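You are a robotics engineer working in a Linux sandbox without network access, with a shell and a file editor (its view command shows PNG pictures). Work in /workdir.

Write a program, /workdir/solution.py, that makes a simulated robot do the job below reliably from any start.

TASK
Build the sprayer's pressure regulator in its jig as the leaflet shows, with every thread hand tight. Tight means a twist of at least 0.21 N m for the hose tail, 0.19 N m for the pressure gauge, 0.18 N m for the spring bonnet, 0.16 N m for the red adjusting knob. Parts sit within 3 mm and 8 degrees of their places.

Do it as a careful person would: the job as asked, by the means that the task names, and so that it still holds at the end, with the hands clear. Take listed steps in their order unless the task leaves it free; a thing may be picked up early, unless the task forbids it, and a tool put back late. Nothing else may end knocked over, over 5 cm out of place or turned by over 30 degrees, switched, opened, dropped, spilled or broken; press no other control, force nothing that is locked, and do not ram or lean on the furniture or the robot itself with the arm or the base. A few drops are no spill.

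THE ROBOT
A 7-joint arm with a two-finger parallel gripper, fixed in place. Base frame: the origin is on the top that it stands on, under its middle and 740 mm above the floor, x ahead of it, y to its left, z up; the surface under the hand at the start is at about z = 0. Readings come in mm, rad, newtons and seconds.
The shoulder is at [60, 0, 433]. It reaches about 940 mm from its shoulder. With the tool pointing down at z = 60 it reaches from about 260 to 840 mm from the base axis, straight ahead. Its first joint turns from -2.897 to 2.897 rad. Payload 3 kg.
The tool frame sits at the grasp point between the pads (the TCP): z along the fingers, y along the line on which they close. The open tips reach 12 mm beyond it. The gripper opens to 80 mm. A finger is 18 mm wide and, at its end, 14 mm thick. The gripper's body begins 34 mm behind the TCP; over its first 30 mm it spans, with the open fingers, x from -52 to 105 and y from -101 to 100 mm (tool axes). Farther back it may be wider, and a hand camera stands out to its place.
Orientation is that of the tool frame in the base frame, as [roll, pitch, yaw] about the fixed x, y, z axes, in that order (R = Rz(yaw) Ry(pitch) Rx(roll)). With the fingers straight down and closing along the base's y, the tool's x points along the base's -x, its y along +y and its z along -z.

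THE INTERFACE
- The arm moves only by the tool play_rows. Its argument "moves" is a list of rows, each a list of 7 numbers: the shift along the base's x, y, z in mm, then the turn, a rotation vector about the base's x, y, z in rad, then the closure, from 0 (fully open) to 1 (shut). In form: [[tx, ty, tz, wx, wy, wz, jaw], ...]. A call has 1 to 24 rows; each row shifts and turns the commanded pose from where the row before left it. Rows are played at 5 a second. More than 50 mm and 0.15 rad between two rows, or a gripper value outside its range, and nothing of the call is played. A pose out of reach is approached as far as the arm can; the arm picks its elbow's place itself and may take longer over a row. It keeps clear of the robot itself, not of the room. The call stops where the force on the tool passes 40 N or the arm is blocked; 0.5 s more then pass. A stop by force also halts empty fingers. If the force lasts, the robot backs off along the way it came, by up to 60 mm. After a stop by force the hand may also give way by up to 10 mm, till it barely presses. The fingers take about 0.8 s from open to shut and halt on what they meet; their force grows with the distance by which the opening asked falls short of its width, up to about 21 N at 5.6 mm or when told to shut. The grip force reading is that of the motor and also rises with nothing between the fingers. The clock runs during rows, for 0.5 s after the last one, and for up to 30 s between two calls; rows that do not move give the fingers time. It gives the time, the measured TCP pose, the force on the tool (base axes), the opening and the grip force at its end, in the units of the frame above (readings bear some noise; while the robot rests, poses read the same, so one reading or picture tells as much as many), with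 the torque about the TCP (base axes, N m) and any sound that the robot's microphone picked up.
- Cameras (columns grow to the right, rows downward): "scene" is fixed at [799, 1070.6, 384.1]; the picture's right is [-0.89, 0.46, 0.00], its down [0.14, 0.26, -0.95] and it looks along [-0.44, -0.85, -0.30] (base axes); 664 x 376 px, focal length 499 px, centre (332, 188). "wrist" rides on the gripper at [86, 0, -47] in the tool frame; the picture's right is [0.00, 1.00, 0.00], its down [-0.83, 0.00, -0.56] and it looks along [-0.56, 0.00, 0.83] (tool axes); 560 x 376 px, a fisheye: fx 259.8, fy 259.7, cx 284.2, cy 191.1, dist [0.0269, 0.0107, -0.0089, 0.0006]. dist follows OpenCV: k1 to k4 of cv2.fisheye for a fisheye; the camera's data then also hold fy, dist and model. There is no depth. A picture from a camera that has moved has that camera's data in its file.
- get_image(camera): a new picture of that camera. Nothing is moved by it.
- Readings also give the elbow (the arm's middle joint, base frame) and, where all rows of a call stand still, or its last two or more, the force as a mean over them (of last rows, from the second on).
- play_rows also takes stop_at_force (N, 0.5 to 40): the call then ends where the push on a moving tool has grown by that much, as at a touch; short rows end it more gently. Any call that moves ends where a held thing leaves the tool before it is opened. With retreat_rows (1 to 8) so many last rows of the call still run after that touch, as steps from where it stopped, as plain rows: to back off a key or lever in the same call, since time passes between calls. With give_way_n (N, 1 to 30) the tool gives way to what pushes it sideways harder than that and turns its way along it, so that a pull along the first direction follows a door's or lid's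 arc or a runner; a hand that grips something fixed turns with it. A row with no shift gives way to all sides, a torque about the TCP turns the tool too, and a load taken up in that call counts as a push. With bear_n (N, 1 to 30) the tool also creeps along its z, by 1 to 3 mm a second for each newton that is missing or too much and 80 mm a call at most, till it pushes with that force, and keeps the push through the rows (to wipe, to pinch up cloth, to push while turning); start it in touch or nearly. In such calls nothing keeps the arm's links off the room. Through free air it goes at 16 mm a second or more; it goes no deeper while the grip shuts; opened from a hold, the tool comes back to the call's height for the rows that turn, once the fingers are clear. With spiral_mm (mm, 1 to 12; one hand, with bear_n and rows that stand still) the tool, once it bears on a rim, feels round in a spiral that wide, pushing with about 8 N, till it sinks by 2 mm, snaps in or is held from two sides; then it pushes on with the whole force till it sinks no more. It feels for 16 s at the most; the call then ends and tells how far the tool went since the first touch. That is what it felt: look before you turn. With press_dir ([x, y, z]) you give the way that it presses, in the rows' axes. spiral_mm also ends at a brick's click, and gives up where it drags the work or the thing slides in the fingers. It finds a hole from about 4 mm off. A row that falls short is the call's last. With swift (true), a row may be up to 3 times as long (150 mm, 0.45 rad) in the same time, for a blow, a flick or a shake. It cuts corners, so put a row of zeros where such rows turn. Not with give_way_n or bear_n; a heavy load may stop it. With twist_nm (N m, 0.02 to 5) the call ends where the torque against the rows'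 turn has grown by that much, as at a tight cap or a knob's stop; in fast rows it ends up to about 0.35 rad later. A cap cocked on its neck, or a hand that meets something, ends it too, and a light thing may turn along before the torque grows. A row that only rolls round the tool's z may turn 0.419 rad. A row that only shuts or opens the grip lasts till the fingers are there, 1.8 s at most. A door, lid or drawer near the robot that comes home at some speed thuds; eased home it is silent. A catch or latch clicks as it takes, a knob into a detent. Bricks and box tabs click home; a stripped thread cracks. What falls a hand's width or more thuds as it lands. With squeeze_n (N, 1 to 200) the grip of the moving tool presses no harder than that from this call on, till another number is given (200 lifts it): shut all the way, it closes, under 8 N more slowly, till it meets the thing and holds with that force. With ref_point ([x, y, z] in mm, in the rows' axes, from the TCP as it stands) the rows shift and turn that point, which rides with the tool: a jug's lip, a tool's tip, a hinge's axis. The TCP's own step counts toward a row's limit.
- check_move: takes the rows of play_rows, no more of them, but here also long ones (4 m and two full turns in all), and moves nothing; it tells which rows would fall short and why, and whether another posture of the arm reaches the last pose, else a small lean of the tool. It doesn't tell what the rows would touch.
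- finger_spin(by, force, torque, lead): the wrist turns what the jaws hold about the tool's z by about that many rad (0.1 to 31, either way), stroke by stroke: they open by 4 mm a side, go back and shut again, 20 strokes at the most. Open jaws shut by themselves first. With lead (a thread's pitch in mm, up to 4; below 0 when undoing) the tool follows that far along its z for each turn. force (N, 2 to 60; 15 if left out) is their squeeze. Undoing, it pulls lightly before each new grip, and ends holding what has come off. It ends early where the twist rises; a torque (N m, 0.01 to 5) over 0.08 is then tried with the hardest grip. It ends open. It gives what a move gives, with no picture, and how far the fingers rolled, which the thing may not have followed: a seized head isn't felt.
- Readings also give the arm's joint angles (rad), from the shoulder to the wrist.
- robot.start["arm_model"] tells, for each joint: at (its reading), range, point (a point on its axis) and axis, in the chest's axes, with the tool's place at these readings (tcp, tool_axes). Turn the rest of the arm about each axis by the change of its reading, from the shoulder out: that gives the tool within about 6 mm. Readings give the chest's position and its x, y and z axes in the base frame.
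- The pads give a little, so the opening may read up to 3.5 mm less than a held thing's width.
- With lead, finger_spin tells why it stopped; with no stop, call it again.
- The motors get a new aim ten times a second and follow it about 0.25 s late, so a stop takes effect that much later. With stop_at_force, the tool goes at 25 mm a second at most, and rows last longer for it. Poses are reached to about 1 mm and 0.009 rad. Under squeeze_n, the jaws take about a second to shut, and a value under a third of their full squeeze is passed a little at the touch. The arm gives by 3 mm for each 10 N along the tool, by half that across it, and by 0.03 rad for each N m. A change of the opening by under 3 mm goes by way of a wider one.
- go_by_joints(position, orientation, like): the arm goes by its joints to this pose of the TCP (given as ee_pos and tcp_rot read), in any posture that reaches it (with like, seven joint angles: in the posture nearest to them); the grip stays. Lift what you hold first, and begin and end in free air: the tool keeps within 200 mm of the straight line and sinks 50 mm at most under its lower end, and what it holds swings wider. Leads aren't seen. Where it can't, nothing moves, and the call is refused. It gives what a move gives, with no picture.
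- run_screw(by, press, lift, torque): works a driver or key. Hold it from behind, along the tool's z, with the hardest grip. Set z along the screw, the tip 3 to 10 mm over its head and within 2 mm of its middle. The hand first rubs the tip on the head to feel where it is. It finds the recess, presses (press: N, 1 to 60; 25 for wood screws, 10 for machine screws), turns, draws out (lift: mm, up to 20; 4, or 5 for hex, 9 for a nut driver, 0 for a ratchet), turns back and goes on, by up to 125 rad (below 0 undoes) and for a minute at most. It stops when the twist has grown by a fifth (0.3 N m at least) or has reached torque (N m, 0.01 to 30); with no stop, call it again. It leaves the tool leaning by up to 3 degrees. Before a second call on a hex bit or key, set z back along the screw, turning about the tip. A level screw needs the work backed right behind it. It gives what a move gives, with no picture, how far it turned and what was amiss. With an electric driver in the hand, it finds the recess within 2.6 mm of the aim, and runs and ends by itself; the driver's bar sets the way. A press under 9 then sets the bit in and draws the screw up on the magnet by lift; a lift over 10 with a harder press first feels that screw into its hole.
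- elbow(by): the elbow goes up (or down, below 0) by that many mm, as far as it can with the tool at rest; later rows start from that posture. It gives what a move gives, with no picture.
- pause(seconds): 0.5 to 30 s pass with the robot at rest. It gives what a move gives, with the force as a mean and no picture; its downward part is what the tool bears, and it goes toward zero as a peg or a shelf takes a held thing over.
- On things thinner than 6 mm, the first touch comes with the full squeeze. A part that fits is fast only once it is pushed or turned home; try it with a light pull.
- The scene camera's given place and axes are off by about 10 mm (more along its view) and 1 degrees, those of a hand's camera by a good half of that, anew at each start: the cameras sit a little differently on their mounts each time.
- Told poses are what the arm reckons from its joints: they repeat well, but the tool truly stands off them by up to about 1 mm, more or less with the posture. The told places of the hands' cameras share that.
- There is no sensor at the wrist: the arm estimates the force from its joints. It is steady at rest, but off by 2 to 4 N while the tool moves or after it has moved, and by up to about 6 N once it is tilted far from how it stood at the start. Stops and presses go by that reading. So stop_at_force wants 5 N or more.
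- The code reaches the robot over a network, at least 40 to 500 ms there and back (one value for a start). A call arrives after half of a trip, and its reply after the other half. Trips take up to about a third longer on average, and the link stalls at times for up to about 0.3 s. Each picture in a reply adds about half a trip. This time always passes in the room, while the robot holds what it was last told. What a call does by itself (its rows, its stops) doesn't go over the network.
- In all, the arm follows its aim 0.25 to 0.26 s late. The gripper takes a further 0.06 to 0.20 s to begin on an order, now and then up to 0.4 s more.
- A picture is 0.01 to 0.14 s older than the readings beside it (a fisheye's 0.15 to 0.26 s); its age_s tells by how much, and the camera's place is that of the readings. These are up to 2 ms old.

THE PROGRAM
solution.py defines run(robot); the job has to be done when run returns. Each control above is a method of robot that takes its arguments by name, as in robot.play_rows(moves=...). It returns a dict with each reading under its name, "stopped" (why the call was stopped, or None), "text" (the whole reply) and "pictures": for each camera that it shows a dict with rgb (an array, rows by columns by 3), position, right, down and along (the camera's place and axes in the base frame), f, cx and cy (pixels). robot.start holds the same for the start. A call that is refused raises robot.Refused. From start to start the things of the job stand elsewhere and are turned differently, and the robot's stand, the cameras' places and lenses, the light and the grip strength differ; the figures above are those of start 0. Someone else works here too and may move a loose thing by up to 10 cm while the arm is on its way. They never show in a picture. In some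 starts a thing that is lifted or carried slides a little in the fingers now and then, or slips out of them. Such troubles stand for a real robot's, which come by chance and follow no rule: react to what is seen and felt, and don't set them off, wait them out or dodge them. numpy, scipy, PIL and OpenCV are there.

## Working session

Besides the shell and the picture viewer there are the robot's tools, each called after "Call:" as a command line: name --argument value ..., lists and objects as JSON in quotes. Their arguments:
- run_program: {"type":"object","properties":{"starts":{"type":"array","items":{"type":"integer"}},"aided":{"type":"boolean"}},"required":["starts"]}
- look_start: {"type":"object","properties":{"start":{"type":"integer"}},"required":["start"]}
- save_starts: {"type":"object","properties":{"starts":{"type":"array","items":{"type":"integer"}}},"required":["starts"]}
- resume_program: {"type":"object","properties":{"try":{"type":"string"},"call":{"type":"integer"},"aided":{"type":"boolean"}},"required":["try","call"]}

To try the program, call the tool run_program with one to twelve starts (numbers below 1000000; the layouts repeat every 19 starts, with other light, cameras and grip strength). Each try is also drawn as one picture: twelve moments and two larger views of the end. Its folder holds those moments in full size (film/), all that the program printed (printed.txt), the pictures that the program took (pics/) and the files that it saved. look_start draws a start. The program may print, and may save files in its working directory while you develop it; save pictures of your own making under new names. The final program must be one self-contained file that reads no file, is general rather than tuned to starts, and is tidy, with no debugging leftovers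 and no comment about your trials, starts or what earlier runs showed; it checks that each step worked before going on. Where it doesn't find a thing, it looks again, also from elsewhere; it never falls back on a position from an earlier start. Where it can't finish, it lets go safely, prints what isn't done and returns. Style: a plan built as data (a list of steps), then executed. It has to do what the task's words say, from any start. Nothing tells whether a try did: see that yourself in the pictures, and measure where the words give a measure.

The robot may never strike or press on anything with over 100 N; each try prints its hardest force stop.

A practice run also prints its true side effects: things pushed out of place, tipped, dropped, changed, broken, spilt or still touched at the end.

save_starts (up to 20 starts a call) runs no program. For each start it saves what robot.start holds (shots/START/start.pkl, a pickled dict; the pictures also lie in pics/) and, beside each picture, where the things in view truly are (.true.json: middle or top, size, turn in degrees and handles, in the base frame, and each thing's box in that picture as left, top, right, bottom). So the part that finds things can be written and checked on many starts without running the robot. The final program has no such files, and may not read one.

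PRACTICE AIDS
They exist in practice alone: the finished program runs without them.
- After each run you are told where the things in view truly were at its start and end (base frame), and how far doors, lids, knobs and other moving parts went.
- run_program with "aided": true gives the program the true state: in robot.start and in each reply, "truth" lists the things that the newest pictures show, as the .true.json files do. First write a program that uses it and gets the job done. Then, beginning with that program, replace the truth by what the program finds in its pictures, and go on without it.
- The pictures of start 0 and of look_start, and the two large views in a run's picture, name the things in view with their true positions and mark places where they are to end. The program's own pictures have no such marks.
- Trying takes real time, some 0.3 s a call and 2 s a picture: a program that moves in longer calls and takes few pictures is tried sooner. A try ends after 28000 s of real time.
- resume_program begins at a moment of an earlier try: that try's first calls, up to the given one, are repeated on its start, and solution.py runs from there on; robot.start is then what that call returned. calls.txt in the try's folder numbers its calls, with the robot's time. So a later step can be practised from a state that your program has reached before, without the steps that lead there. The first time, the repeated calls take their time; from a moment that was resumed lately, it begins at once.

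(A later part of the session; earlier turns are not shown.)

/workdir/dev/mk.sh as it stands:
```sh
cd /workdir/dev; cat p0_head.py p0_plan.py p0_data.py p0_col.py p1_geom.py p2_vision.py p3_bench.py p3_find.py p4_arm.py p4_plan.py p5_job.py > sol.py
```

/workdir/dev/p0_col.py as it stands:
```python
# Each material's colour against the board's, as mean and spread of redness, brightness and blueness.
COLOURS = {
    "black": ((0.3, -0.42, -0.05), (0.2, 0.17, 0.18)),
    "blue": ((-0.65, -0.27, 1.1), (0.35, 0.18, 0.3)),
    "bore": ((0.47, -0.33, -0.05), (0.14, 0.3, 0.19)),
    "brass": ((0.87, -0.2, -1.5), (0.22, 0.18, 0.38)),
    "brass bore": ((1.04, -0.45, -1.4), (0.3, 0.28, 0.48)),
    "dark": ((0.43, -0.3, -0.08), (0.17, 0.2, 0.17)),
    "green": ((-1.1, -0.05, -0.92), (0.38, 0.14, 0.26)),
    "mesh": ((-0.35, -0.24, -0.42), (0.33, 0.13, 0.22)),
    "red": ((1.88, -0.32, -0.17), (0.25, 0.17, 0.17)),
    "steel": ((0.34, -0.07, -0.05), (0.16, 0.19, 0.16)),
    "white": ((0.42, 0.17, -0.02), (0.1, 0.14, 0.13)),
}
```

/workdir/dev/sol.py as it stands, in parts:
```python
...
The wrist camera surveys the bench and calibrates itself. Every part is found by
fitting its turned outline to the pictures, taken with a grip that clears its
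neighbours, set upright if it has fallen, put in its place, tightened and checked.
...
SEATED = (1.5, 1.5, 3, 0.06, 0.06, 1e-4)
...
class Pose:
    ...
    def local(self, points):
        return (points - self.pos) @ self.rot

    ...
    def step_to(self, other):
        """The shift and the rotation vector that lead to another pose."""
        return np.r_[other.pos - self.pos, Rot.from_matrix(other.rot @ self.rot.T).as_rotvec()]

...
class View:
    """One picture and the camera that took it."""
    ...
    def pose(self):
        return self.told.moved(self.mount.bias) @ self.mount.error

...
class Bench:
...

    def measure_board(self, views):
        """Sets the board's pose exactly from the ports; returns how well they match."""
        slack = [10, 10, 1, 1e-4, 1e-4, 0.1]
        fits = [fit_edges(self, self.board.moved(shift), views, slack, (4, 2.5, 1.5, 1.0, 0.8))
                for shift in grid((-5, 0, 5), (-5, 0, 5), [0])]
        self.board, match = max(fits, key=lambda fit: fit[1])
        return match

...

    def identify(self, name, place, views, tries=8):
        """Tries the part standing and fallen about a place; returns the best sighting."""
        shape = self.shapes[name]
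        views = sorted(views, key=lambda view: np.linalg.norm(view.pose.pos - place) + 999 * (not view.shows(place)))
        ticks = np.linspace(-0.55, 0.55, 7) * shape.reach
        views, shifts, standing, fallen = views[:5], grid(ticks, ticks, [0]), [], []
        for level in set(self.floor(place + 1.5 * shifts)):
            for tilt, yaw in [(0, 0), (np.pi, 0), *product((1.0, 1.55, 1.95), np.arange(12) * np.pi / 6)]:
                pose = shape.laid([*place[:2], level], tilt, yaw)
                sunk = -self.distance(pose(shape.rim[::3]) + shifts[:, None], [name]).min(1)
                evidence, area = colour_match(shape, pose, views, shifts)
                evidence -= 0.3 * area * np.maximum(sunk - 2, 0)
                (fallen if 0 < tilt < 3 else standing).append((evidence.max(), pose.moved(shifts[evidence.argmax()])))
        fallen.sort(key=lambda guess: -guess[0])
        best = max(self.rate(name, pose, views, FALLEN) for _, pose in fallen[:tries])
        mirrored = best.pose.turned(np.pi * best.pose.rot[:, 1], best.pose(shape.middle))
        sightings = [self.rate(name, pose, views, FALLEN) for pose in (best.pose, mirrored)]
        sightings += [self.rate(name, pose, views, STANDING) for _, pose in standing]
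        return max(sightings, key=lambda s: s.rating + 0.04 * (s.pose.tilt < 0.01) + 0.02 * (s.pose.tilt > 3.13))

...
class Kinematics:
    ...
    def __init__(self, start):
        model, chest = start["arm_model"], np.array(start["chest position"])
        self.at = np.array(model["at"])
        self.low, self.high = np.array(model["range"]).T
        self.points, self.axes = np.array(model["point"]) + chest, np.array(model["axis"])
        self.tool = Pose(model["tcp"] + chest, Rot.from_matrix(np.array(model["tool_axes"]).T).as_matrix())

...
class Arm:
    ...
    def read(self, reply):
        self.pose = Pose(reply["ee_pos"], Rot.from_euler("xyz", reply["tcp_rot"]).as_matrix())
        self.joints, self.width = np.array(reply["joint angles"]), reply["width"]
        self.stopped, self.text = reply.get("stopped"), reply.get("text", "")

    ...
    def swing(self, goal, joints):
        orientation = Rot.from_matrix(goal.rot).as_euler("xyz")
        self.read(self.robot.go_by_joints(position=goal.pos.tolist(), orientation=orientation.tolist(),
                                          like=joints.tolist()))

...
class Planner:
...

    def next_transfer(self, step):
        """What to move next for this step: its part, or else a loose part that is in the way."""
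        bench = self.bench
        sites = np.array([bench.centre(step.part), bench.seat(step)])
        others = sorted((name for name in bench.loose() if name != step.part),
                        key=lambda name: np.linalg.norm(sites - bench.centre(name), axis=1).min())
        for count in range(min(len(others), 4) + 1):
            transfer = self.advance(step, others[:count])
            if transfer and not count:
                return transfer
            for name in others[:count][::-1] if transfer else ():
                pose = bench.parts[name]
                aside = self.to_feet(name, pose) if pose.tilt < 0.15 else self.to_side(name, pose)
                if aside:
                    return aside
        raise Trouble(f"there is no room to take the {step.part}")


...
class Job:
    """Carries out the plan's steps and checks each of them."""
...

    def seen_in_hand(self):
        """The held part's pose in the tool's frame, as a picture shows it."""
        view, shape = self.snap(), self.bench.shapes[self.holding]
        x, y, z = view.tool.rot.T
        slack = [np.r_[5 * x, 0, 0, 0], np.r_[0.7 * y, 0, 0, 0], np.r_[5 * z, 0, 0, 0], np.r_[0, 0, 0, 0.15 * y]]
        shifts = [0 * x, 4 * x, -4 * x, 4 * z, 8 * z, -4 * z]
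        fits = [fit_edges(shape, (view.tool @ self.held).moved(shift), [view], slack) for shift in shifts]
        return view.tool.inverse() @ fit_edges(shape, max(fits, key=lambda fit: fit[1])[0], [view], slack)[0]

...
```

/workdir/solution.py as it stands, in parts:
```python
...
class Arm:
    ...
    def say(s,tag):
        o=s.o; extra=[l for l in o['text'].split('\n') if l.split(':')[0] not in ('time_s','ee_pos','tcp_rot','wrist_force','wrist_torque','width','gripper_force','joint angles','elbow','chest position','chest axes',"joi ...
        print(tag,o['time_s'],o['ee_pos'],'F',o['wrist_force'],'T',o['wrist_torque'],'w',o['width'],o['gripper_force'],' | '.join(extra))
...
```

```bash
cd /workdir/dev; cat > dbg.py <<'E'


# ---- debugging hooks
import pickle, time, traceback, atexit
np.set_printoptions(precision=2, suppress=True, linewidth=200)
LOG = []; TRUTH = {}; JOB = []
_SKIP = ('time_s','ee_pos','tcp_rot','wrist_force','wrist_torque','width','gripper_force','joint angles','elbow','chest position','chest axes',"joints allow a turn about the tool's z of",'mean force')
class Spy:
    def __init__(s, r): s.r = r; s.start = r.start; s.Refused = r.Refused; s.n = 0; s.t = 0
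    def __getattr__(s, name):
        def call(**kw):
            s.n += 1
            try: o = getattr(s.r, name)(**kw)
            except s.Refused as e: print('   #%d %s REFUSED %s' % (s.n, name, e)); raise
            for t in o.get('truth') or []: TRUTH[t['name']] = t
            if 'ee_pos' in o:
                s.t = o['time_s']; extra = [l[:130] for l in o['text'].split('\n') if l.split(':')[0] not in _SKIP and not l.startswith('stops so far')]
                if name == 'go_by_joints':
                    d = np.abs(np.subtract(o['joint angles'], kw['like'])).max()
                    if d > .12: extra.append('POSTURE off %.2f' % d)
                if extra: print('   #%d %s t=%.0f' % (s.n, name, s.t), o['ee_pos'], 'F', o['wrist_force'], 'w', o['width'], ' | '.join(extra))
            return o
        return call
def terr(b, name, pose):
    t = TRUTH.get(name); c = pose(b.shapes[name].middle)
    return 'at %s tilt %.0f' % (b.board.local(c).round(1), np.degrees(pose.tilt)) + (' (err %s true tilt %d)' % ((c - t['centre']).round(1), t['tilt']) if t else '')
def hook(cls, name, after):
    f = getattr(cls, name)
    def g(self, *a, **k):
        t0 = time.time(); r = f(self, *a, **k); m = after(self, r, *a)
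        if m: print('#%d t=%.0f v%d %s %s [%.0fs]' % (JOB[0].robot.n, JOB[0].robot.t, len(LOG), name, m, time.time() - t0), flush=True)
        return r
    setattr(cls, name, g)
def pp(p): return p and (p.pos, p.rot)
def _snap(self):
    pic = self.robot.get_image(camera="wrist")["pictures"]["wrist"]; b = self.bench
    e = dict(pic=pic, p=self.arm.pose.pos, R=self.arm.pose.rot, w=self.arm.width, q=self.arm.joints, n=self.robot.n, truth=dict(TRUTH), holding=self.holding, held=pp(self.held), parts={n: pp(p) for n, p in b.parts.items()}, fitted=list(b.fitted), board=pp(b.board), leaflet=b.leaflet, mount=(pp(self.mount.error), self.mount.bias))
    LOG.append(1); pickle.dump(e, open('log.pkl', 'ab'))
    return View(pic, self.mount, self.arm.pose, self.arm.width)
Job.snap = _snap
_ln = lambda p: np.degrees(np.arcsin(p.rot[2, 0]))
hook(Job, 'survey', lambda s, r: ''.join('\n    %s %s' % (n, terr(s.bench, n, p)) for n, p in s.bench.parts.items()))
hook(Bench, 'measure_board', lambda s, r, v: '%.2f %s' % (r, s.board.pos))
hook(Bench, 'identify', lambda s, r, n, p, v, tries=8: tries > 8 and '%s %.2f %s' % (n, r.rating, terr(s, n, r.pose)))
hook(Bench, 'rate', lambda s, r, n, p, v, slack: (slack is SEATED or (len(v) == 1 and traceback.extract_stack()[-3].name == 'pick')) and '%s %.2f %s' % (n, r.rating, terr(s, n, r.pose)))
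hook(Planner, 'next_transfer', lambda s, t, step: '%s%s tilt %.0f>%.0f lean %.0f>%.0f w %.0f/%.0f tcp %s to %s' % (t.part, '' if t.step else '*', np.degrees(t.start.tilt), np.degrees(t.goal.tilt), _ln(t.start @ t.grip.tool), _ln(t.goal @ t.grip.tool), t.grip.width, t.grip.opening, t.grip.tool.pos, s.bench.board.local(t.goal.pos).round()))
hook(Job, 'seen_in_hand', lambda s, r: 'w %.1f d %s %s' % (s.arm.width, s.held.step_to(r) * [1, 1, 1, 57, 57, 57], terr(s.bench, s.holding, s.arm.pose @ s.held)))
hook(Job, 'insert', lambda s, r, step, goal: 'foot %s' % s.bench.board.local(s.arm.pose(s.held.pos)))
hook(Job, 'inspect', lambda s, r, step, h: '%s %s (want %s)' % (step.part, r, h))
_init = Job.__init__
def _i(self, robot): JOB.append(self); _init(self, robot)
Job.__init__ = _i
_run = run
def run(robot):
    t0 = time.time(); spy = Spy(robot)
    try: _run(spy)
    except Exception: print(traceback.format_exc())
    print('END real %.0f cpu %.0f sim %.0f pics %d' % (time.time() - t0, time.process_time(), spy.t, len(LOG)))
E
cat > mkd.sh <<'E'
cd /workdir/dev; sh mk.sh; cat sol.py dbg.py $1 > ../solution.py
E
sh mkd.sh
```

```text
(no output)
```

Call:
run_program --starts '[42,20,29,32,35,45]' --aided true

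```text
start 42: the program ran to its end; ended at 1215 s after 449 calls; force stops 0; side effects: none; picture: runs/010_start42/film.png
truly, at the start (base frame, mm): steel seat ring middle [165.0, 679.0, 20.0], turned -103.0 degrees; white valve poppet middle [374.0, 681.0, 29.0], turned 148.0 degrees; blue valve spring middle [416.0, 597.0, 29.0], turned 57.0 degrees; spring button middle [164.0, 631.0, 22.0], turned 61.0 degrees; green outlet strainer middle [418.0, 450.0, 26.0], turned -18.0 degrees; hose tail middle [212.0, 547.0, 38.0], turned 9.0 degrees; pressure gauge middle [278.0, 211.0, 34.0], turned -126.0 degrees; spring bonnet middle [345.0, 321.0, 47.0], turned 156.0 degrees; red adjusting knob middle [416.0, 536.0, 33.0], turned -8.0 degrees; regulator body middle [281.0, 500.0, 39.0], turned -90.0 degrees; regulator board middle [280.0, 500.0, 16.0], turned -90.0 degrees; regulator leaflet middle [560.0, 500.0, 133.0], turned -90.0 degrees
truly, at the end (base frame, mm): hose tail middle [270.0, 562.0, 72.0], turned -89.0 degrees; pressure gauge middle [270.0, 438.0, 63.0], turned -58.0 degrees; spring bonnet middle [270.0, 500.0, 85.0], turned -142.0 degrees; red adjusting knob middle [270.0, 500.0, 124.0], turned 59.0 degrees; regulator body middle [281.0, 500.0, 39.0], turned -90.0 degrees; regulator board middle [280.0, 500.0, 16.0], turned -90.0 degrees; regulator leaflet middle [560.0, 500.0, 133.0], turned -90.0 degrees
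pring bonnet 52.078244120929625 (want 52) [8s]
The spring bonnet is fitted.
#401 t=979 v95 identify red adjusting knob 0.65 at [-36.1 135.8  32.6] tilt 0 (err [0.4 0.2 0.3] true tilt 0) [1s]
#401 t=979 v95 next_transfer red adjusting knob tilt 0>0 lean 0>0 w 35/47 tcp [ 0.  0. 31.] to [ -0. -10. 115.] [0s]
#404 t=983 v96 rate red adjusting knob 0.56 at [-36.2 136.3  32.5] tilt 0 (err [0.9 0.3 0.3] true tilt 0) [0s]
#408 t=990 v97 seen_in_hand w 33.6 d [-0.42  0.3  -0.23  0.   -0.07  0.  ] at [-36.3 135.8  32.6] tilt 0 (err [ 0.4 -0.7  0.3] true tilt 1) [1s]
#412 t=995 v98 seen_in_hand w 33.6 d [-1.37 -0.05  0.44 -0.    0.28 -0.  ] at [ -0.4  -9.7 178.9] tilt 0 (err [-0.1 -0.5  0.6] true tilt 1) [1s]
   #414 play_rows t=1003 [270.4, 499.9, 146.1] F [-1.9, -0.2, 1.8] w 33.6 stopped in row 1: the force on the tool changed by as much as was asked; the commanded pose now lies on the row's line, as far alo
#414 t=1003 v98 insert foot [  0.07 -10.17 114.26] [5s]
#426 t=1021 v101 rate red adjusting knob 0.60 at [ -0.3 -10.4 132.5] tilt 1 (err [0.2 0.4 0.3] true tilt 0) [0s]
#426 t=1021 v101 rate red adjusting knob 0.60 at [ -0.3 -10.4 132.6] tilt 1 (err [0.2 0.4 0.3] true tilt 0) [0s]
#426 t=1021 v101 rate red adjusting knob 0.60 at [ -0.3 -10.4 132.7] tilt 1 (err [0.2 0.4 0.4] true tilt 0) [0s]
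#426 t=1021 v101 rate red adjusting knob 0.60 at [ -0.3 -10.4 132.8] tilt 1 (err [0.2 0.4 0.6] true tilt 0) [0s]
#426 t=1021 v101 inspect red adjusting knob 114.30602699105488 (want 115) [7s]
   #434 finger_spin t=1102 [270.6, 500.4, 141.0] F [-0.3, 0.7, 0.7] w 52.5 fingers rolled: 19.548 | strokes: 7
   #435 finger_spin t=1166 [270.5, 500.1, 137.0] F [-2.0, 0.8, 0.2] w 52.2 fingers rolled: 15.708 | strokes: 6
   #436 finger_spin t=1192 [270.8, 499.8, 136.1] F [-0.6, 1.0, 0.1] w 52.5 fingers rolled: 1.955 | strokes: 3 | stopped: the twist at the wrist rose to the torque asked for
#447 t=1208 v104 rate red adjusting knob 0.60 at [ -0.1 -10.  123.5] tilt 1 (err [0.6 0.2 0.3] true tilt 0) [0s]
#447 t=1208 v104 rate red adjusting knob 0.60 at [ -0.1 -10.  123.6] tilt 1 (err [0.6 0.2 0.4] true tilt 0) [0s]
#447 t=1208 v104 rate red adjusting knob 0.60 at [ -0.1 -10.  123.7] tilt 1 (err [0.6 0.2 0.5] true tilt 0) [0s]
#447 t=1208 v104 rate red adjusting knob 0.59 at [ -0.1 -10.  123.8] tilt 1 (err [0.6 0.2 0.6] true tilt 0) [0s]
#447 t=1208 v104 inspect red adjusting knob 105.12068657148984 (want 105) [9s]
The red adjusting knob is fitted.
END real 1025 cpu 79 sim 1215 pics 104

start 20: the program ran to its end; ended at 1398 s after 588 calls; force stops 0; side effects: none; picture: runs/010_start20/film.png
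truly, at the start (base frame, mm): steel seat ring middle [30.0, 404.0, 20.0], turned -116.0 degrees; white valve poppet middle [295.0, 233.0, 15.0], turned -113.0 degrees; blue valve spring middle [203.0, 579.0, 29.0], turned -32.0 degrees; spring button middle [213.0, 516.0, 22.0], turned -151.0 degrees; green outlet strainer middle [325.0, 382.0, 26.0], turned -114.0 degrees; hose tail middle [214.0, 109.0, 13.0], turned -122.0 degrees; pressure gauge middle [171.0, 324.0, 34.0], turned -151.0 degrees; spring bonnet middle [259.0, 625.0, 47.0], turned -68.0 degrees; red adjusting knob middle [430.0, 651.0, 33.0], turned -165.0 degrees; regulator leaflet middle [60.0, 632.0, 133.0], turned 43.0 degrees
truly, at the end (base frame, mm): hose tail middle [225.0, 394.0, 72.0], turned 63.0 degrees; pressure gauge middle [313.0, 482.0, 63.0], turned -102.0 degrees; spring bonnet middle [269.0, 438.0, 85.0], turned -99.0 degrees; red adjusting knob middle [269.0, 438.0, 124.0], turned -119.0 degrees; regulator body middle [261.0, 446.0, 39.0], turned 45.0 degrees; regulator board middle [262.0, 446.0, 16.0], turned 45.0 degrees; regulator leaflet middle [60.0, 632.0, 133.0], turned 43.0 degrees
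2.34636082167259 (want 52) [7s]
The spring bonnet is fitted.
#532 t=1161 v119 identify red adjusting knob 0.57 at [264.   25.7  32.7] tilt 0 (err [-0.1 -0.2  0.4] true tilt 0) [1s]
#532 t=1161 v119 next_transfer red adjusting knob tilt 0>0 lean 0>0 w 35/47 tcp [ 0.  0. 31.] to [  0. -10. 115.] [0s]
#535 t=1165 v120 rate red adjusting knob 0.39 at [264.6  25.5  32.7] tilt 0 (err [0.5 0.1 0.5] true tilt 0) [0s]
#544 t=1176 v121 seen_in_hand w 34.4 d [-0.05 -0.3  -0.9   0.   -0.41 -0.  ] at [264.2  26.   32.7] tilt 0 (err [-0.2  0.1  0.4] true tilt 0) [1s]
#548 t=1182 v122 seen_in_hand w 34.4 d [-0.1  -0.41 -0.8   0.   -0.33  0.  ] at [  0.7 -10.5 178.2] tilt 0 (err [ 0.5  0.8 -0.1] true tilt 0) [1s]
   #553 play_rows t=1192 [269.3, 439.4, 145.4] F [-2.5, 0.2, 0.0] w 34.4 stopped in row 1: the force on the tool changed by as much as was asked; the commanded pose now lies on the row's line, as far alo
#553 t=1192 v122 insert foot [  0.39  -9.84 113.41] [5s]
#565 t=1209 v125 rate red adjusting knob 0.50 at [  0.7  -9.8 132.7] tilt 1 (err [0.1 0.3 0.5] true tilt 0) [0s]
#565 t=1209 v125 rate red adjusting knob 0.50 at [  0.7  -9.8 132.8] tilt 1 (err [0.1 0.3 0.5] true tilt 0) [0s]
#565 t=1209 v125 rate red adjusting knob 0.50 at [  0.7  -9.8 132.9] tilt 1 (err [0.1 0.3 0.6] true tilt 0) [0s]
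#565 t=1209 v125 rate red adjusting knob 0.50 at [  0.7  -9.9 133. ] tilt 1 (err [0.1 0.3 0.7] true tilt 0) [0s]
#565 t=1209 v125 inspect red adjusting knob 114.3712920984877 (want 115) [8s]
   #573 finger_spin t=1286 [268.8, 438.7, 140.6] F [-1.7, 0.0, 0.3] w 52.4 fingers rolled: 19.548 | strokes: 7
   #574 finger_spin t=1352 [268.9, 438.9, 135.6] F [-2.1, -1.9, 0.0] w 53.2 fingers rolled: 15.708 | strokes: 6
   #575 finger_spin t=1377 [269.0, 438.6, 135.1] F [-0.4, -1.1, 0.8] w 52.6 fingers rolled: 2.356 | strokes: 3 | stopped: the twist at the wrist rose to the torque asked for
#586 t=1392 v128 rate red adjusting knob 0.48 at [  0.3 -10.4 124. ] tilt 1 (err [0.2 0.6 0.7] true tilt 0) [0s]
#586 t=1392 v128 rate red adjusting knob 0.48 at [  0.3 -10.4 124. ] tilt 1 (err [0.2 0.6 0.8] true tilt 0) [0s]
#586 t=1392 v128 rate red adjusting knob 0.48 at [  0.4 -10.4 124.1] tilt 1 (err [0.2 0.6 0.9] true tilt 0) [0s]
#586 t=1392 v128 rate red adjusting knob 0.48 at [  0.3 -10.4 124.2] tilt 1 (err [0.2 0.6 1. ] true tilt 0) [0s]
#586 t=1392 v128 inspect red adjusting knob 105.63226160973616 (want 105) [9s]
The red adjusting knob is fitted.
END real 1210 cpu 120 sim 1398 pics 128

start 29: the program ran to its end; ended at 1229 s after 534 calls; force stops 0; side effects: none; picture: runs/010_start29/film.png
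truly, at the start (base frame, mm): steel seat ring middle [307.0, 171.0, 20.0], turned -103.0 degrees; white valve poppet middle [392.0, 134.0, 29.0], turned -171.0 degrees; blue valve spring middle [274.0, 388.0, 29.0], turned -91.0 degrees; spring button middle [283.0, 218.0, 22.0], turned -82.0 degrees; green outlet strainer middle [358.0, 399.0, 26.0], turned 140.0 degrees; hose tail middle [301.0, 454.0, 24.0], turned -180.0 degrees; pressure gauge middle [643.0, 182.0, 34.0], turned -166.0 degrees; spring bonnet middle [613.0, 410.0, 47.0], turned -10.0 degrees; red adjusting knob middle [513.0, 207.0, 33.0], turned -14.0 degrees; regulator body middle [400.0, 281.0, 39.0], turned 0.0 degrees; regulator board middle [400.0, 280.0, 16.0], turned 0.0 degrees
truly, at the end (base frame, mm): hose tail middle [338.0, 269.0, 72.0], turned -160.0 degrees; pressure gauge middle [462.0, 270.0, 63.0], turned -130.0 degrees; spring bonnet middle [400.0, 269.0, 85.0], turned -21.0 degrees; red adjusting knob middle [400.0, 269.0, 124.0], turned -71.0 degrees; regulator body middle [400.0, 281.0, 39.0], turned 0.0 degrees; regulator board middle [400.0, 280.0, 16.0], turned 0.0 degrees; regulator leaflet middle [400.0, 560.0, 133.0], turned 0.0 degrees
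s]
The spring bonnet is fitted.
#479 t=994 v107 identify red adjusting knob 0.66 at [112.8 -73.1  32.5] tilt 0 (err [-0.1 -0.3 -0.3] true tilt 0) [1s]
#479 t=994 v107 next_transfer red adjusting knob tilt 0>0 lean 0>0 w 35/47 tcp [ 0.  0. 31.] to [  0. -10. 115.] [0s]
#483 t=1000 v108 rate red adjusting knob 0.63 at [112.7 -72.8  32.5] tilt 0 (err [-0.2  0.1 -0.3] true tilt 0) [0s]
#493 t=1012 v109 seen_in_hand w 33.2 d [-0.47  0.39  0.06  0.   -0.02 -0.  ] at [113.4 -73.1  32.5] tilt 0 (err [ 0.4 -0.3 -0.3] true tilt 0) [1s]
#497 t=1017 v110 seen_in_hand w 33.2 d [-0.61  0.14 -0.    0.    0.16 -0.  ] at [  0.7 -10.3 178.8] tilt 0 (err [-0.3 -0.5 -0. ] true tilt 0) [1s]
   #501 play_rows t=1025 [399.7, 269.3, 145.1] F [-0.8, -0.6, 0.1] w 33.2 stopped in row 24: the force on the tool changed by as much as was asked; the commanded pose now lies on the row's line, as far al
#501 t=1025 v110 insert foot [ -0.19 -10.52 113.68] [5s]
#513 t=1042 v113 rate red adjusting knob 0.59 at [ -0.1 -10.3 132.4] tilt 1 (err [-0.1  0.5 -0.4] true tilt 0) [0s]
#513 t=1042 v113 rate red adjusting knob 0.59 at [ -0.1 -10.3 132.5] tilt 1 (err [-0.1  0.5 -0.3] true tilt 0) [0s]
#513 t=1042 v113 rate red adjusting knob 0.59 at [ -0.1 -10.3 132.6] tilt 1 (err [-0.1  0.5 -0.2] true tilt 0) [0s]
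#513 t=1042 v113 rate red adjusting knob 0.59 at [ -0.1 -10.3 132.7] tilt 1 (err [-0.1  0.4 -0.1] true tilt 0) [0s]
#513 t=1042 v113 inspect red adjusting knob 113.9011390785017 (want 115) [8s]
   #519 finger_spin t=1118 [399.9, 269.4, 140.3] F [-0.9, -0.3, -0.5] w 51.8 fingers rolled: 19.722 | strokes: 7
   #520 finger_spin t=1183 [399.7, 270.3, 135.7] F [-2.2, -1.2, -0.2] w 51.5 fingers rolled: 15.708 | strokes: 6
   #521 finger_spin t=1209 [399.6, 269.4, 135.2] F [-0.3, -1.3, -0.6] w 51.5 fingers rolled: 1.937 | strokes: 3 | stopped: the twist at the wrist rose to the torque asked for
#532 t=1223 v116 rate red adjusting knob 0.60 at [ -0.1 -10.3 123.5] tilt 1 (err [-0.1  0.5 -0.4] true tilt 0) [0s]
#532 t=1223 v116 rate red adjusting knob 0.60 at [ -0.1 -10.3 123.5] tilt 1 (err [-0.1  0.5 -0.3] true tilt 0) [0s]
#532 t=1223 v116 rate red adjusting knob 0.60 at [ -0.1 -10.3 123.6] tilt 1 (err [-0.1  0.5 -0.2] true tilt 0) [0s]
#532 t=1223 v116 rate red adjusting knob 0.60 at [ -0.1 -10.3 123.7] tilt 1 (err [-0.1  0.5 -0.1] true tilt 0) [0s]
#532 t=1223 v116 inspect red adjusting knob 104.96591374255752 (want 105) [8s]
The red adjusting knob is fitted.
END real 1029 cpu 97 sim 1229 pics 116

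start 32: the program ran to its end; ended at 1098 s after 511 calls; force stops 0; side effects: none; picture: runs/010_start32/film.png
truly, at the start (base frame, mm): steel seat ring middle [352.0, 437.0, 10.0], turned 0.0 degrees; white valve poppet middle [394.0, 446.0, 9.0], turned 1.0 degrees; blue valve spring middle [420.0, 110.0, 15.0], turned 19.0 degrees; spring button middle [457.0, 421.0, 22.0], turned -88.0 degrees; green outlet strainer middle [426.0, 161.0, 26.0], turned 123.0 degrees; hose tail middle [551.0, 411.0, 38.0], turned 178.0 degrees; pressure gauge middle [272.0, 340.0, 34.0], turned -142.0 degrees; spring bonnet middle [735.0, 200.0, 47.0], turned 165.0 degrees; red adjusting knob middle [493.0, 377.0, 33.0], turned 13.0 degrees; regulator body middle [450.0, 281.0, 39.0], turned 0.0 degrees; regulator board middle [450.0, 280.0, 16.0], turned 0.0 degrees
truly, at the end (base frame, mm): steel seat ring middle [450.0, 270.0, 50.0], turned -164.0 degrees; white valve poppet middle [474.0, 369.0, 23.0], turned 90.0 degrees; blue valve spring middle [420.0, 110.0, 15.0], turned 19.0 degrees; spring button middle [457.0, 421.0, 22.0], turned -89.0 degrees; hose tail middle [388.0, 270.0, 72.0], turned 139.0 degrees; pressure gauge middle [512.0, 270.0, 63.0], turned -107.0 degrees; spring bonnet middle [735.0, 200.0, 47.0], turned 164.0 degrees; red adjusting knob middle [493.0, 377.0, 33.0], turned 13.0 degrees; regulator body middle [450.0, 281.0, 39.0], turned 0.0 degrees; regulator board middle [450.0, 280.0, 16.0], turned 0.0 degrees; regulator leaflet middle [450.0, 560.0, 133.0], turned 0.0 degrees
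e poppet is no longer where it was.
#358 t=738 v88 identify white valve poppet 0.19 at [-87.5  89.1  23.7] tilt 91 (err [-20.5   0.    0.3] true tilt 90) [1s]
#376 t=765 v94 identify white valve poppet 0.44 at [-44.2  89.3  23.3] tilt 89 (err [-11.2   0.3  -0. ] true tilt 90) [1s]
#419 t=822 v108 identify white valve poppet 0.79 at [23.9 89.5 23.2] tilt 90 (err [-0.1  0.6  0.8] true tilt 90) [1s]
Trying again, as there is no room to take the white valve poppet.
#428 t=846 v111 identify white valve poppet 0.78 at [23.9 89.5 23.2] tilt 92 (err [-0.1  0.6  0.9] true tilt 90) [1s]
Trying again, as there is no room to take the white valve poppet.
#437 t=871 v114 identify white valve poppet 0.79 at [24.1 89.5 23.3] tilt 92 (err [0.1 0.6 0.9] true tilt 90) [1s]
Trying again, as there is no room to take the white valve poppet.
#446 t=895 v117 identify white valve poppet 0.80 at [23.9 89.4 23.1] tilt 92 (err [-0.1  0.5  0.7] true tilt 90) [1s]
Trying again, as there is no room to take the white valve poppet.
#455 t=920 v120 identify white valve poppet 0.83 at [23.9 89.4 23. ] tilt 92 (err [-0.1  0.5  0.6] true tilt 90) [1s]
Trying again, as there is no room to take the white valve poppet.
#464 t=944 v123 identify white valve poppet 0.78 at [23.8 89.5 23.2] tilt 92 (err [-0.1  0.6  0.8] true tilt 90) [1s]
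Trying again, as there is no room to take the white valve poppet.
#473 t=969 v126 identify white valve poppet 0.79 at [23.9 89.4 23.1] tilt 92 (err [-0.1  0.5  0.7] true tilt 90) [1s]
Trying again, as there is no room to take the white valve poppet.
#482 t=995 v129 identify white valve poppet 0.78 at [23.8 89.5 23.3] tilt 92 (err [-0.1  0.6  1. ] true tilt 90) [1s]
Trying again, as there is no room to take the white valve poppet.
#491 t=1022 v132 identify white valve poppet 0.81 at [23.8 89.6 23.5] tilt 92 (err [-0.2  0.6  1.1] true tilt 90) [1s]
Trying again, as there is no room to take the white valve poppet.
#500 t=1049 v135 identify white valve poppet 0.84 at [24.  89.6 23.1] tilt 92 (err [0.1 0.7 0.7] true tilt 90) [1s]
Trying again, as there is no room to take the white valve poppet.
#509 t=1076 v138 identify white valve poppet 0.83 at [24.  89.7 23.2] tilt 92 (err [-0.   0.7  0.9] true tilt 90) [1s]
Trying again, as there is no room to take the white valve poppet.
Stopped, as the white valve poppet could not be fitted. Not fitted: white valve poppet, blue valve spring, spring button, spring bonnet, red adjusting knob.
END real 1039 cpu 269 sim 1098 pics 138

start 35: the program ran to its end; ended at 859 s after 309 calls; force stops 0; side effects: none; picture: runs/010_start35/film.png
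truly, at the start (base frame, mm): steel seat ring middle [759.0, 374.0, 20.0], turned 146.0 degrees; white valve poppet middle [368.0, 305.0, 29.0], turned -92.0 degrees; blue valve spring middle [552.0, 161.0, 29.0], turned -28.0 degrees; spring button middle [730.0, 413.0, 22.0], turned -142.0 degrees; green outlet strainer middle [612.0, 409.0, 26.0], turned -131.0 degrees; hose tail middle [665.0, 481.0, 38.0], turned 55.0 degrees; pressure gauge middle [184.0, 336.0, 20.0], turned 71.0 degrees; spring bonnet middle [414.0, 373.0, 47.0], turned 101.0 degrees; red adjusting knob middle [464.0, 447.0, 33.0], turned 100.0 degrees; regulator leaflet middle [695.0, 115.0, 133.0], turned -134.0 degrees
truly, at the end (base frame, mm): steel seat ring middle [759.0, 374.0, 20.0], turned 146.0 degrees; white valve poppet middle [368.0, 305.0, 29.0], turned -92.0 degrees; blue valve spring middle [552.0, 161.0, 29.0], turned -28.0 degrees; spring button middle [730.0, 413.0, 22.0], turned -142.0 degrees; green outlet strainer middle [612.0, 409.0, 26.0], turned -131.0 degrees; hose tail middle [665.0, 481.0, 38.0], turned 55.0 degrees; pressure gauge middle [438.0, 343.0, 34.0], turned -150.0 degrees; spring bonnet middle [403.0, 92.0, 47.0], turned 102.0 degrees; red adjusting knob middle [464.0, 447.0, 33.0], turned 100.0 degrees; regulator body middle [482.0, 296.0, 39.0], turned -135.0 degrees; regulator board middle [481.0, 297.0, 16.0], turned -135.0 degrees; regulator leaflet middle [695.0, 115.0, 133.0], turned -134.0 degrees
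ssure gauge 0.21 at [ -2.9 -65.8  33.9] tilt 180 (err [-1.5  1.6  0.2] true tilt 180) [0s]
Trying again, as the pressure gauge is no longer where it was.
#249 t=654 v68 identify pressure gauge 0.67 at [ -2.5 -63.9  33.8] tilt 180 (err [-0.4 -0.1  0.1] true tilt 180) [2s]
#249 t=654 v68 next_transfer pressure gauge* tilt 180>112 lean -20>48 w 42/54 tcp [ 0.  0. 16.] to [185. -68.  48.] [27s]
#253 t=689 v69 rate pressure gauge 0.22 at [ -2.8 -65.8  33.9] tilt 180 (err [-1.5  1.5  0.2] true tilt 180) [0s]
Trying again, as the pressure gauge is no longer where it was.
#262 t=703 v72 identify pressure gauge 0.67 at [ -2.5 -63.9  33.8] tilt 180 (err [-0.3 -0.   0.1] true tilt 180) [1s]
#262 t=703 v72 next_transfer pressure gauge* tilt 180>112 lean -20>48 w 42/54 tcp [ 0.  0. 16.] to [185. -68.  48.] [24s]
#266 t=736 v73 rate pressure gauge 0.21 at [ -2.7 -66.8  33.9] tilt 180 (err [-2.2  2.1  0.1] true tilt 180) [0s]
Trying again, as the pressure gauge is no longer where it was.
#275 t=750 v76 identify pressure gauge 0.68 at [ -2.4 -64.   33.8] tilt 180 (err [-0.5 -0.1  0.1] true tilt 180) [1s]
#275 t=750 v76 next_transfer pressure gauge* tilt 180>112 lean -20>48 w 42/54 tcp [ 0.  0. 16.] to [185. -68.  48.] [25s]
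#279 t=783 v77 rate pressure gauge 0.25 at [ -2.8 -66.   33.9] tilt 180 (err [-1.6  1.7  0.2] true tilt 180) [0s]
Trying again, as the pressure gauge is no longer where it was.
#288 t=797 v80 identify pressure gauge 0.67 at [ -2.4 -63.9  33.8] tilt 180 (err [-0.4 -0.1  0. ] true tilt 180) [1s]
#288 t=797 v80 next_transfer spring bonnet* tilt 0>0 lean 0>0 w 29/41 tcp [ 0.  0. 52.] to [200.  90.  14.] [46s]
#291 t=830 v81 rate spring bonnet 0.61 at [  -9.2 -102.8   47. ] tilt 0 (err [-1.1  0.2  0.3] true tilt 0) [0s]
#298 t=839 v82 seen_in_hand w 28.2 d [-0.79  0.36  0.31  0.    0.07 -0.  ] at [  -7.1 -101.2   47.1] tilt 0 (err [-1.4 -0.4  0.3] true tilt 0) [1s]
#303 t=846 v83 seen_in_hand w 28.1 d [-1.04  0.37  0.24  0.    0.21  0.  ] at [200.3  89.9  99.8] tilt 0 (err [-1.1 -0.2  0. ] true tilt 0) [1s]
   #304 play_rows t=851 [402.0, 92.2, 66.5] F [0.3, -0.8, 2.3] w 28.1 stopped in row 19: the force on the tool changed by as much as was asked; the commanded pose now lies on the row's line, as far al
Stopped, as the pressure gauge could not be fitted. Not fitted: pressure gauge, green outlet strainer, hose tail, steel seat ring, white valve poppet, blue valve spring, spring button, spring bonnet, red adjusting knob.
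END real 912 cpu 408 sim 859 pics 83

start 45: the program ran to its end; ended at 1313 s after 560 calls; force stops 0; side effects: none; picture: runs/010_start45/film.png
truly, at the start (base frame, mm): steel seat ring middle [121.0, 561.0, 20.0], turned -85.0 degrees; white valve poppet middle [216.0, 373.0, 29.0], turned -35.0 degrees; blue valve spring middle [269.0, 590.0, 29.0], turned 134.0 degrees; spring button middle [177.0, 589.0, 22.0], turned 52.0 degrees; green outlet strainer middle [136.0, 294.0, 26.0], turned -149.0 degrees; hose tail middle [74.0, 421.0, 38.0], turned 79.0 degrees; pressure gauge middle [441.0, 629.0, 34.0], turned -21.0 degrees; spring bonnet middle [198.0, 641.0, 47.0], turned -163.0 degrees; red adjusting knob middle [239.0, 477.0, 33.0], turned 138.0 degrees; regulator body middle [190.0, 517.0, 39.0], turned 45.0 degrees; regulator board middle [191.0, 516.0, 16.0], turned 45.0 degrees; regulator leaflet middle [-24.0, 702.0, 133.0], turned 45.0 degrees
truly, at the end (base frame, mm): hose tail middle [155.0, 465.0, 72.0], turned -15.0 degrees; pressure gauge middle [242.0, 553.0, 63.0], turned 47.0 degrees; spring bonnet middle [199.0, 509.0, 85.0], turned -93.0 degrees; red adjusting knob middle [199.0, 509.0, 124.0], turned 75.0 degrees; regulator body middle [191.0, 517.0, 39.0], turned 45.0 degrees; regulator board middle [191.0, 516.0, 16.0], turned 45.0 degrees; regulator leaflet middle [-24.0, 702.0, 133.0], turned 45.0 degrees
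nt 52) [8s]
The spring bonnet is fitted.
#500 t=1070 v123 identify red adjusting knob 0.67 at [  6.1 -62.2  32.6] tilt 0 (err [0.1 0.3 0. ] true tilt 0) [1s]
#500 t=1070 v123 next_transfer red adjusting knob tilt 0>0 lean -32>-32 w 35/47 tcp [ 0.  0. 31.] to [  0. -10. 115.] [1s]
#506 t=1081 v124 rate red adjusting knob 0.52 at [  5.7 -61.5  32.8] tilt 0 (err [-0.7  0.5  0.2] true tilt 0) [0s]
#516 t=1091 v125 seen_in_hand w 34.2 d [-0.35  0.42 -1.2   0.   -4.8   0.  ] at [  6.4 -62.2  32.6] tilt 0 (err [0.3 0.5 0. ] true tilt 1) [1s]
#523 t=1101 v126 seen_in_hand w 34.2 d [-0.02  0.17 -1.46 -0.   -4.06 -0.  ] at [  0.3 -10.6 178.8] tilt 0 (err [-0.5  0.7  0.2] true tilt 0) [1s]
   #525 play_rows t=1107 [198.0, 509.9, 144.9] F [-3.0, -1.3, 5.9] w 34.2 stopped in row 1: the force on the tool changed by as much as was asked; the commanded pose now lies on the row's line, as far alo
#525 t=1107 v126 insert foot [  0.02 -10.13 113.59] [4s]
#537 t=1125 v129 rate red adjusting knob 0.54 at [ -0.4 -10.8 132.5] tilt 0 (err [ 0.1  1.  -0. ] true tilt 0) [0s]
#537 t=1125 v129 rate red adjusting knob 0.54 at [ -0.4 -10.8 132.6] tilt 0 (err [0.1 1.  0.1] true tilt 0) [0s]
#537 t=1125 v129 rate red adjusting knob 0.54 at [ -0.4 -10.7 132.7] tilt 1 (err [0.1 1.1 0.1] true tilt 0) [0s]
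#537 t=1125 v129 rate red adjusting knob 0.53 at [ -0.5 -10.8 132.8] tilt 0 (err [0.1 1.  0.3] true tilt 0) [0s]
#537 t=1125 v129 inspect red adjusting knob 114.19267814937028 (want 115) [8s]
   #545 finger_spin t=1204 [198.3, 509.2, 141.4] F [0.2, -0.2, 0.1] w 52.1 fingers rolled: 19.548 | strokes: 7
   #546 finger_spin t=1268 [198.3, 508.9, 138.1] F [-0.2, 0.1, -0.6] w 52.8 fingers rolled: 15.708 | strokes: 6
   #547 finger_spin t=1294 [198.1, 509.2, 137.1] F [-0.8, -0.7, -0.3] w 52.4 fingers rolled: 2.339 | strokes: 3 | stopped: the twist at the wrist rose to the torque asked for
#558 t=1308 v132 rate red adjusting knob 0.55 at [  0.2 -10.8 123.7] tilt 0 (err [-0.4  0.5  0.2] true tilt 0) [0s]
#558 t=1308 v132 rate red adjusting knob 0.55 at [  0.2 -10.8 123.8] tilt 0 (err [-0.4  0.5  0.2] true tilt 0) [0s]
#558 t=1308 v132 rate red adjusting knob 0.55 at [  0.2 -10.8 123.9] tilt 0 (err [-0.4  0.5  0.3] true tilt 0) [0s]
#558 t=1308 v132 rate red adjusting knob 0.55 at [  0.2 -10.8 124. ] tilt 0 (err [-0.4  0.5  0.4] true tilt 0) [0s]
#558 t=1308 v132 inspect red adjusting knob 105.24087155089074 (want 105) [13s]
The red adjusting knob is fitted.
END real 1143 cpu 108 sim 1313 pics 132
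```

```bash
cd /workdir/runs; cat > ../dev/sh.sh <<'E'
# compact log
grep -v "changed by as much" $1/printed.txt | awk '/ rate /{r=$0; next} {if(r!=""){print r; r=""} print}' | sed -E 's/(pressure|green outlet|hose|steel seat|white valve|blue valve|red adjusting) //; s/spring (button|bonnet)/\1/; s/ +/ /g; s/\[ /[/g; s/ t=[0-9]+//; s/(\.[0-9]{2})[0-9]+/\1/g; s/ \[[0-9]s\]//; s/true tilt/T/' | cut -c1-200
E
sh ../dev/sh.sh 010_start35 | head -42; echo; sh ../dev/sh.sh 010_start32 | grep -A45 "tail is fitted"
```

```text
#33 v11 measure_board 0.54 [480.05 296.96 0.26]
#33 v11 survey 
 bonnet at [-7.2 -101.2 47.1] tilt 0 (err [-0.4 0.6 0.3] T 0)
 gauge at [182.9 -237.7 22.7] tilt 176 (err [-1.3 -0.1 2.9] T 180)
 knob at [-94. -118.4 32.7] tilt 0 (err [-1.2 0.2 -0.1] T 0)
 tail at [-260.2 -0. 38. ] tilt 0 (err [-0.9 -0.1 0.2] T 0)
 spring at [45.9 146.3 28.6] tilt 0 (err [-1. 0. -0.1] T 0)
 strainer at [-171.9 13. 25.6] tilt 0 (err [-1.2 0.3 -0.1] T 0)
 poppet at [74.1 -85.3 29. ] tilt 0 (err [-0.6 -0. 0.3] T 0)
 ring at [-250.4 142.1 19.9] tilt 0 (err [-1.3 -0.6 0.2] T 0)
 button at [-257.9 94.5 22. ] tilt 0 (err [-0.7 -0.7 0.2] T 0) [178s]
 #41 go_by_joints [177.6, 330.8, 92.3] F [0.8, 0.3, 1.1] w 80.0 POSTURE off 0.17
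#43 v14 identify gauge 0.58 at [182.7 -237.5 19.8] tilt 180 (err [-1. -0.1 0.1] T 180)
#43 v14 next_transfer gauge* tilt 180>112 lean -20>48 w 42/54 tcp [0. 0. 21.] to [175. -32. 48.] [17s]
#46 v15 rate gauge 0.46 at [183.3 -237.9 20. ] tilt 180 (err [-1.8 -0.3 0.3] T 180)
#50 v16 seen_in_hand w 40.0 d [2.65 0.49 -4.38 -0. 0.64 -0. ] at [182.6 -237.6 19.8] tilt 180 (err [-1.1 0. 0.1] T 180)
#55 v17 seen_in_hand w 40.0 d [2.66 0.15 -1.64 0. -2.12 -0. ] at [180. -50.1 85.7] tilt 112 (err [-0.6 0.2 -0. ] T 112)
#72 v20 identify gauge 0.81 at [180.4 -38.3 34.8] tilt 90 (err [0.3 -0.5 0.1] T 89)
#72 v20 next_transfer gauge tilt 90>0 lean -16>74 w 42/54 tcp [0. 0. 32.] to [62. -10. 48.]
#75 v21 rate gauge 0.50 at [180.1 -38.2 34.7] tilt 90 (err [0.6 -0.3 -0.1] T 89)
#79 v22 seen_in_hand w 40.6 d [-5.08 0.24 4.06 0. 3.89 0. ] at [180.6 -38.3 34.8] tilt 90 (err [0.2 -0.6 0.1] T 89)
Trying again, as there is no clear way for the arm.
#96 v25 identify gauge 0.81 at [205.6 71.2 34.9] tilt 90 (err [-0.1 0.3 0.2] T 89)
#96 v25 next_transfer gauge tilt 90>0 lean -16>74 w 42/54 tcp [0. 0. 32.] to [62. -10. 48.]
#99 v26 rate gauge 0.49 at [205.5 72.1 34.8] tilt 90 (err [0.7 -0.3 0. ] T 89)
#106 v27 seen_in_hand w 40.8 d [-5.19 0.05 3.58 -0. 2.39 -0. ] at [205.4 71.2 34.9] tilt 90 (err [0. 0.4 0.2] T 89)
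#113 v28 seen_in_hand w 40.8 d [-5.82 0.55 12.84 0. 6.02 -0. ] at [61.7 -10.3 112.2] tilt 0 (err [0.1 -0.3 -0.5] T 1)
#118 v28 insert foot [61.71 -9.43 48.39]
#131 v31 rate gauge -0.07 at [61.8 -9.1 83. ] tilt 1 (err [-7.1 -84.3 49.3] T 180)
#131 v31 inspect gauge None (want 48) [10s]
#140 v34 identify gauge 0.09 at [50.3 -19.7 62.3] tilt 89 (err [-6.5 -68.6 28.6] T 180)
#158 v40 identify gauge 0.66 at [-2.5 -64.1 33.9] tilt 180 (err [-0.5 0.1 0.1] T 180)
#158 v40 next_transfer gauge* tilt 180>112 lean -20>48 w 42/54 tcp [0. 0. 16.] to [185. -68. 48.] [23s]
#162 v41 rate gauge 0.22 at [-2.9 -66.3 34. ] tilt 180 (err [-1.7 1.9 0.2] T 180)
Trying again, as the gauge is no longer where it was.
#171 v44 identify gauge 0.67 at [-2.5 -64. 33.8] tilt 180 (err [-0.4 0. 0.1] T 180)
#171 v44 next_transfer gauge* tilt 180>112 lean -20>48 w 42/54 tcp [0. 0. 16.] to [185. -68. 48.] [23s]
#175 v45 rate gauge 0.21 at [-2.9 -66.4 33.9] tilt 180 (err [-1.9 2. 0.2] T 180)
Trying again, as the gauge is no longer where it was.
#184 v48 identify gauge 0.66 at [-2.5 -64.1 33.9] tilt 180 (err [-0.5 0.1 0.1] T 180)
#184 v48 next_transfer gauge* tilt 180>112 lean -20>48 w 42/54 tcp [0. 0. 16.] to [185. -68. 48.] [23s]
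#188 v49 rate gauge 0.23 at [-2.9 -66. 34. ] tilt 180 (err [-1.6 1.7 0.2] T 180)

The tail is fitted.
#194 v47 identify ring 0.78 at [-98.1 157.2 9.5] tilt 92 (err [-0.1 0.2 0.2] T 90)
#194 v47 next_transfer ring* tilt 92>90 lean -12>-14 w 20/26 tcp [-6.78 0. 9.26] to [-154. 90. 24.]
#198 v48 rate ring 0.43 at [-98.4 157.5 9.6] tilt 92 (err [-0.4 0.4 0.2] T 90)
#208 v49 seen_in_hand w 18.5 d [-5.28 0.25 2.17 -0. -1.42 -0. ] at [-98.1 157.2 9.5] tilt 92 (err [-0.2 0.2 0.2] T 90)
#212 v50 seen_in_hand w 18.5 d [-10.5 0.57 10.6 0. -17.29 0. ] at [-160.2 89.8 68.7] tilt 90 (err [-0.2 -0.3 0.3] T 87)
#228 v53 identify ring 0.23 at [-145.9 95.3 21.2] tilt 103 (err [-8.9 5.2 1.8] T 0)
 #235 go_by_joints [276.0, 360.9, 215.9] F [-0.7, -0.2, 1.5] w 80.1 POSTURE off 0.17
#246 v59 identify ring 0.76 at [-136.9 90.6 19.6] tilt 0 (err [0.1 0.5 0.3] T 0)
#246 v59 next_transfer ring tilt 0>0 lean 0>0 w 20/32 tcp [0. 0. 18.] to [0. -10. 60.]
#249 v60 rate ring 0.67 at [-137.2 90.9 19.6] tilt 0 (err [-0.2 0.8 0.2] T 0)
#256 v61 seen_in_hand w 18.3 d [1.51 0.41 -0.91 -0. 2.03 0. ] at [-136.9 90.3 19.6] tilt 0 (err [0.1 0.2 0.3] T 0)
#261 v62 seen_in_hand w 18.3 d [2.12 0.07 -1.25 0. 2.03 -0. ] at [-0. -9.8 111.3] tilt 0 (err [0.1 0.3 -0. ] T 0)
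#262 v62 insert foot [0.52 -9.87 58.02]
#274 v65 rate ring 0.28 at [0.4 -10.1 58.9] tilt 2 (err [0.5 -0. 9.5] T 0)
#274 v65 inspect ring 43.49 (want 44)
The ring is fitted.
 #275 go_by_joints [378.2, 426.8, 75.6] F [-1.2, 0.2, 0.3] w 80.1 POSTURE off 0.19
#285 v68 identify poppet 0.79 at [-56.1 166. 9.3] tilt 88 (err [-0.2 0. 0.9] T 90)
#285 v68 next_transfer poppet* tilt 88>90 lean -16>-14 w 20/32 tcp [-6.79 0. 14.3 ] to [-145. 90. 24.]
#289 v69 rate poppet 0.56 at [-56.5 165.7 9.3] tilt 88 (err [-0.5 -0.3 0.9] T 90)
#296 v70 seen_in_hand w 18.0 d [-2.04 0.34 -0.22 0. 3.82 0. ] at [-55.7 166. 9.3] tilt 88 (err [0.3 1. -0.1] T 90)
#300 v71 seen_in_hand w 18.0 d [0.8 0.18 -2.99 -0. 9. -0. ] at [-159.9 89.5 68.6] tilt 90 (err [-0.9 0.4 0.2] T 92)
#316 v74 identify poppet 0.59 at [-149.9 89.2 23.5] tilt 87 (err [-5.9 0.1 0.1] T 90)
#316 v74 next_transfer poppet tilt 87>0 lean -4>83 w 10/22 tcp [-6.95 0. 28.8 ] to [-0. -10. 49.]
#319 v75 rate poppet 0.29 at [-147.8 89.2 23.5] tilt 87 (err [-8.8 0.2 0.1] T 90)
Trying again, as the poppet is no longer where it was.
#328 v78 identify poppet 0.44 at [-136.5 89. 23.7] tilt 88 (err [-11.4 -0.1 0.3] T 90)
 #344 go_by_joints [329.7, 365.8, 94.0] F [-2.0, 2.8, -0.2] w 79.9 POSTURE off 0.15
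#346 v84 identify poppet 0.50 at [-103.2 89.3 23.3] tilt 89 (err [-11.2 0.3 -0.1] T 90)
#346 v84 next_transfer poppet tilt 89>0 lean -4>85 w 10/22 tcp [-6.98 0. 28.56] to [0. -10. 53.]
#349 v85 rate poppet 0.15 at [-100.4 93.8 23.3] tilt 89 (err [-19.3 4.8 -0.1] T 90)
Trying again, as the poppet is no longer where it was.
#358 v88 identify poppet 0.19 at [-87.5 89.1 23.7] tilt 91 (err [-20.5 0. 0.3] T 90)
#376 v94 identify poppet 0.44 at [-44.2 89.3 23.3] tilt 89 (err [-11.2 0.3 -0. ] T 90)
#419 v108 identify poppet 0.79 at [23.9 89.5 23.2] tilt 90 (err [-0.1 0.6 0.8] T 90)
Trying again, as there is no room to take the poppet.
#428 v111 identify poppet 0.78 at [23.9 89.5 23.2] tilt 92 (err [-0.1 0.6 0.9] T 90)
Trying again, as there is no room to take the poppet.
#437 v114 identify poppet 0.79 at [24.1 89.5 23.3] tilt 92 (err [0.1 0.6 0.9] T 90)
Trying again, as there is no room to take the poppet.
#446 v117 identify poppet 0.80 at [23.9 89.4 23.1] tilt 92 (err [-0.1 0.5 0.7] T 90)
Trying again, as there is no room to take the poppet.
#455 v120 identify poppet 0.83 at [23.9 89.4 23. ] tilt 92 (err [-0.1 0.5 0.6] T 90)
Trying again, as there is no room to take the poppet.
#464 v123 identify poppet 0.78 at [23.8 89.5 23.2] tilt 92 (err [-0.1 0.6 0.8] T 90)
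```

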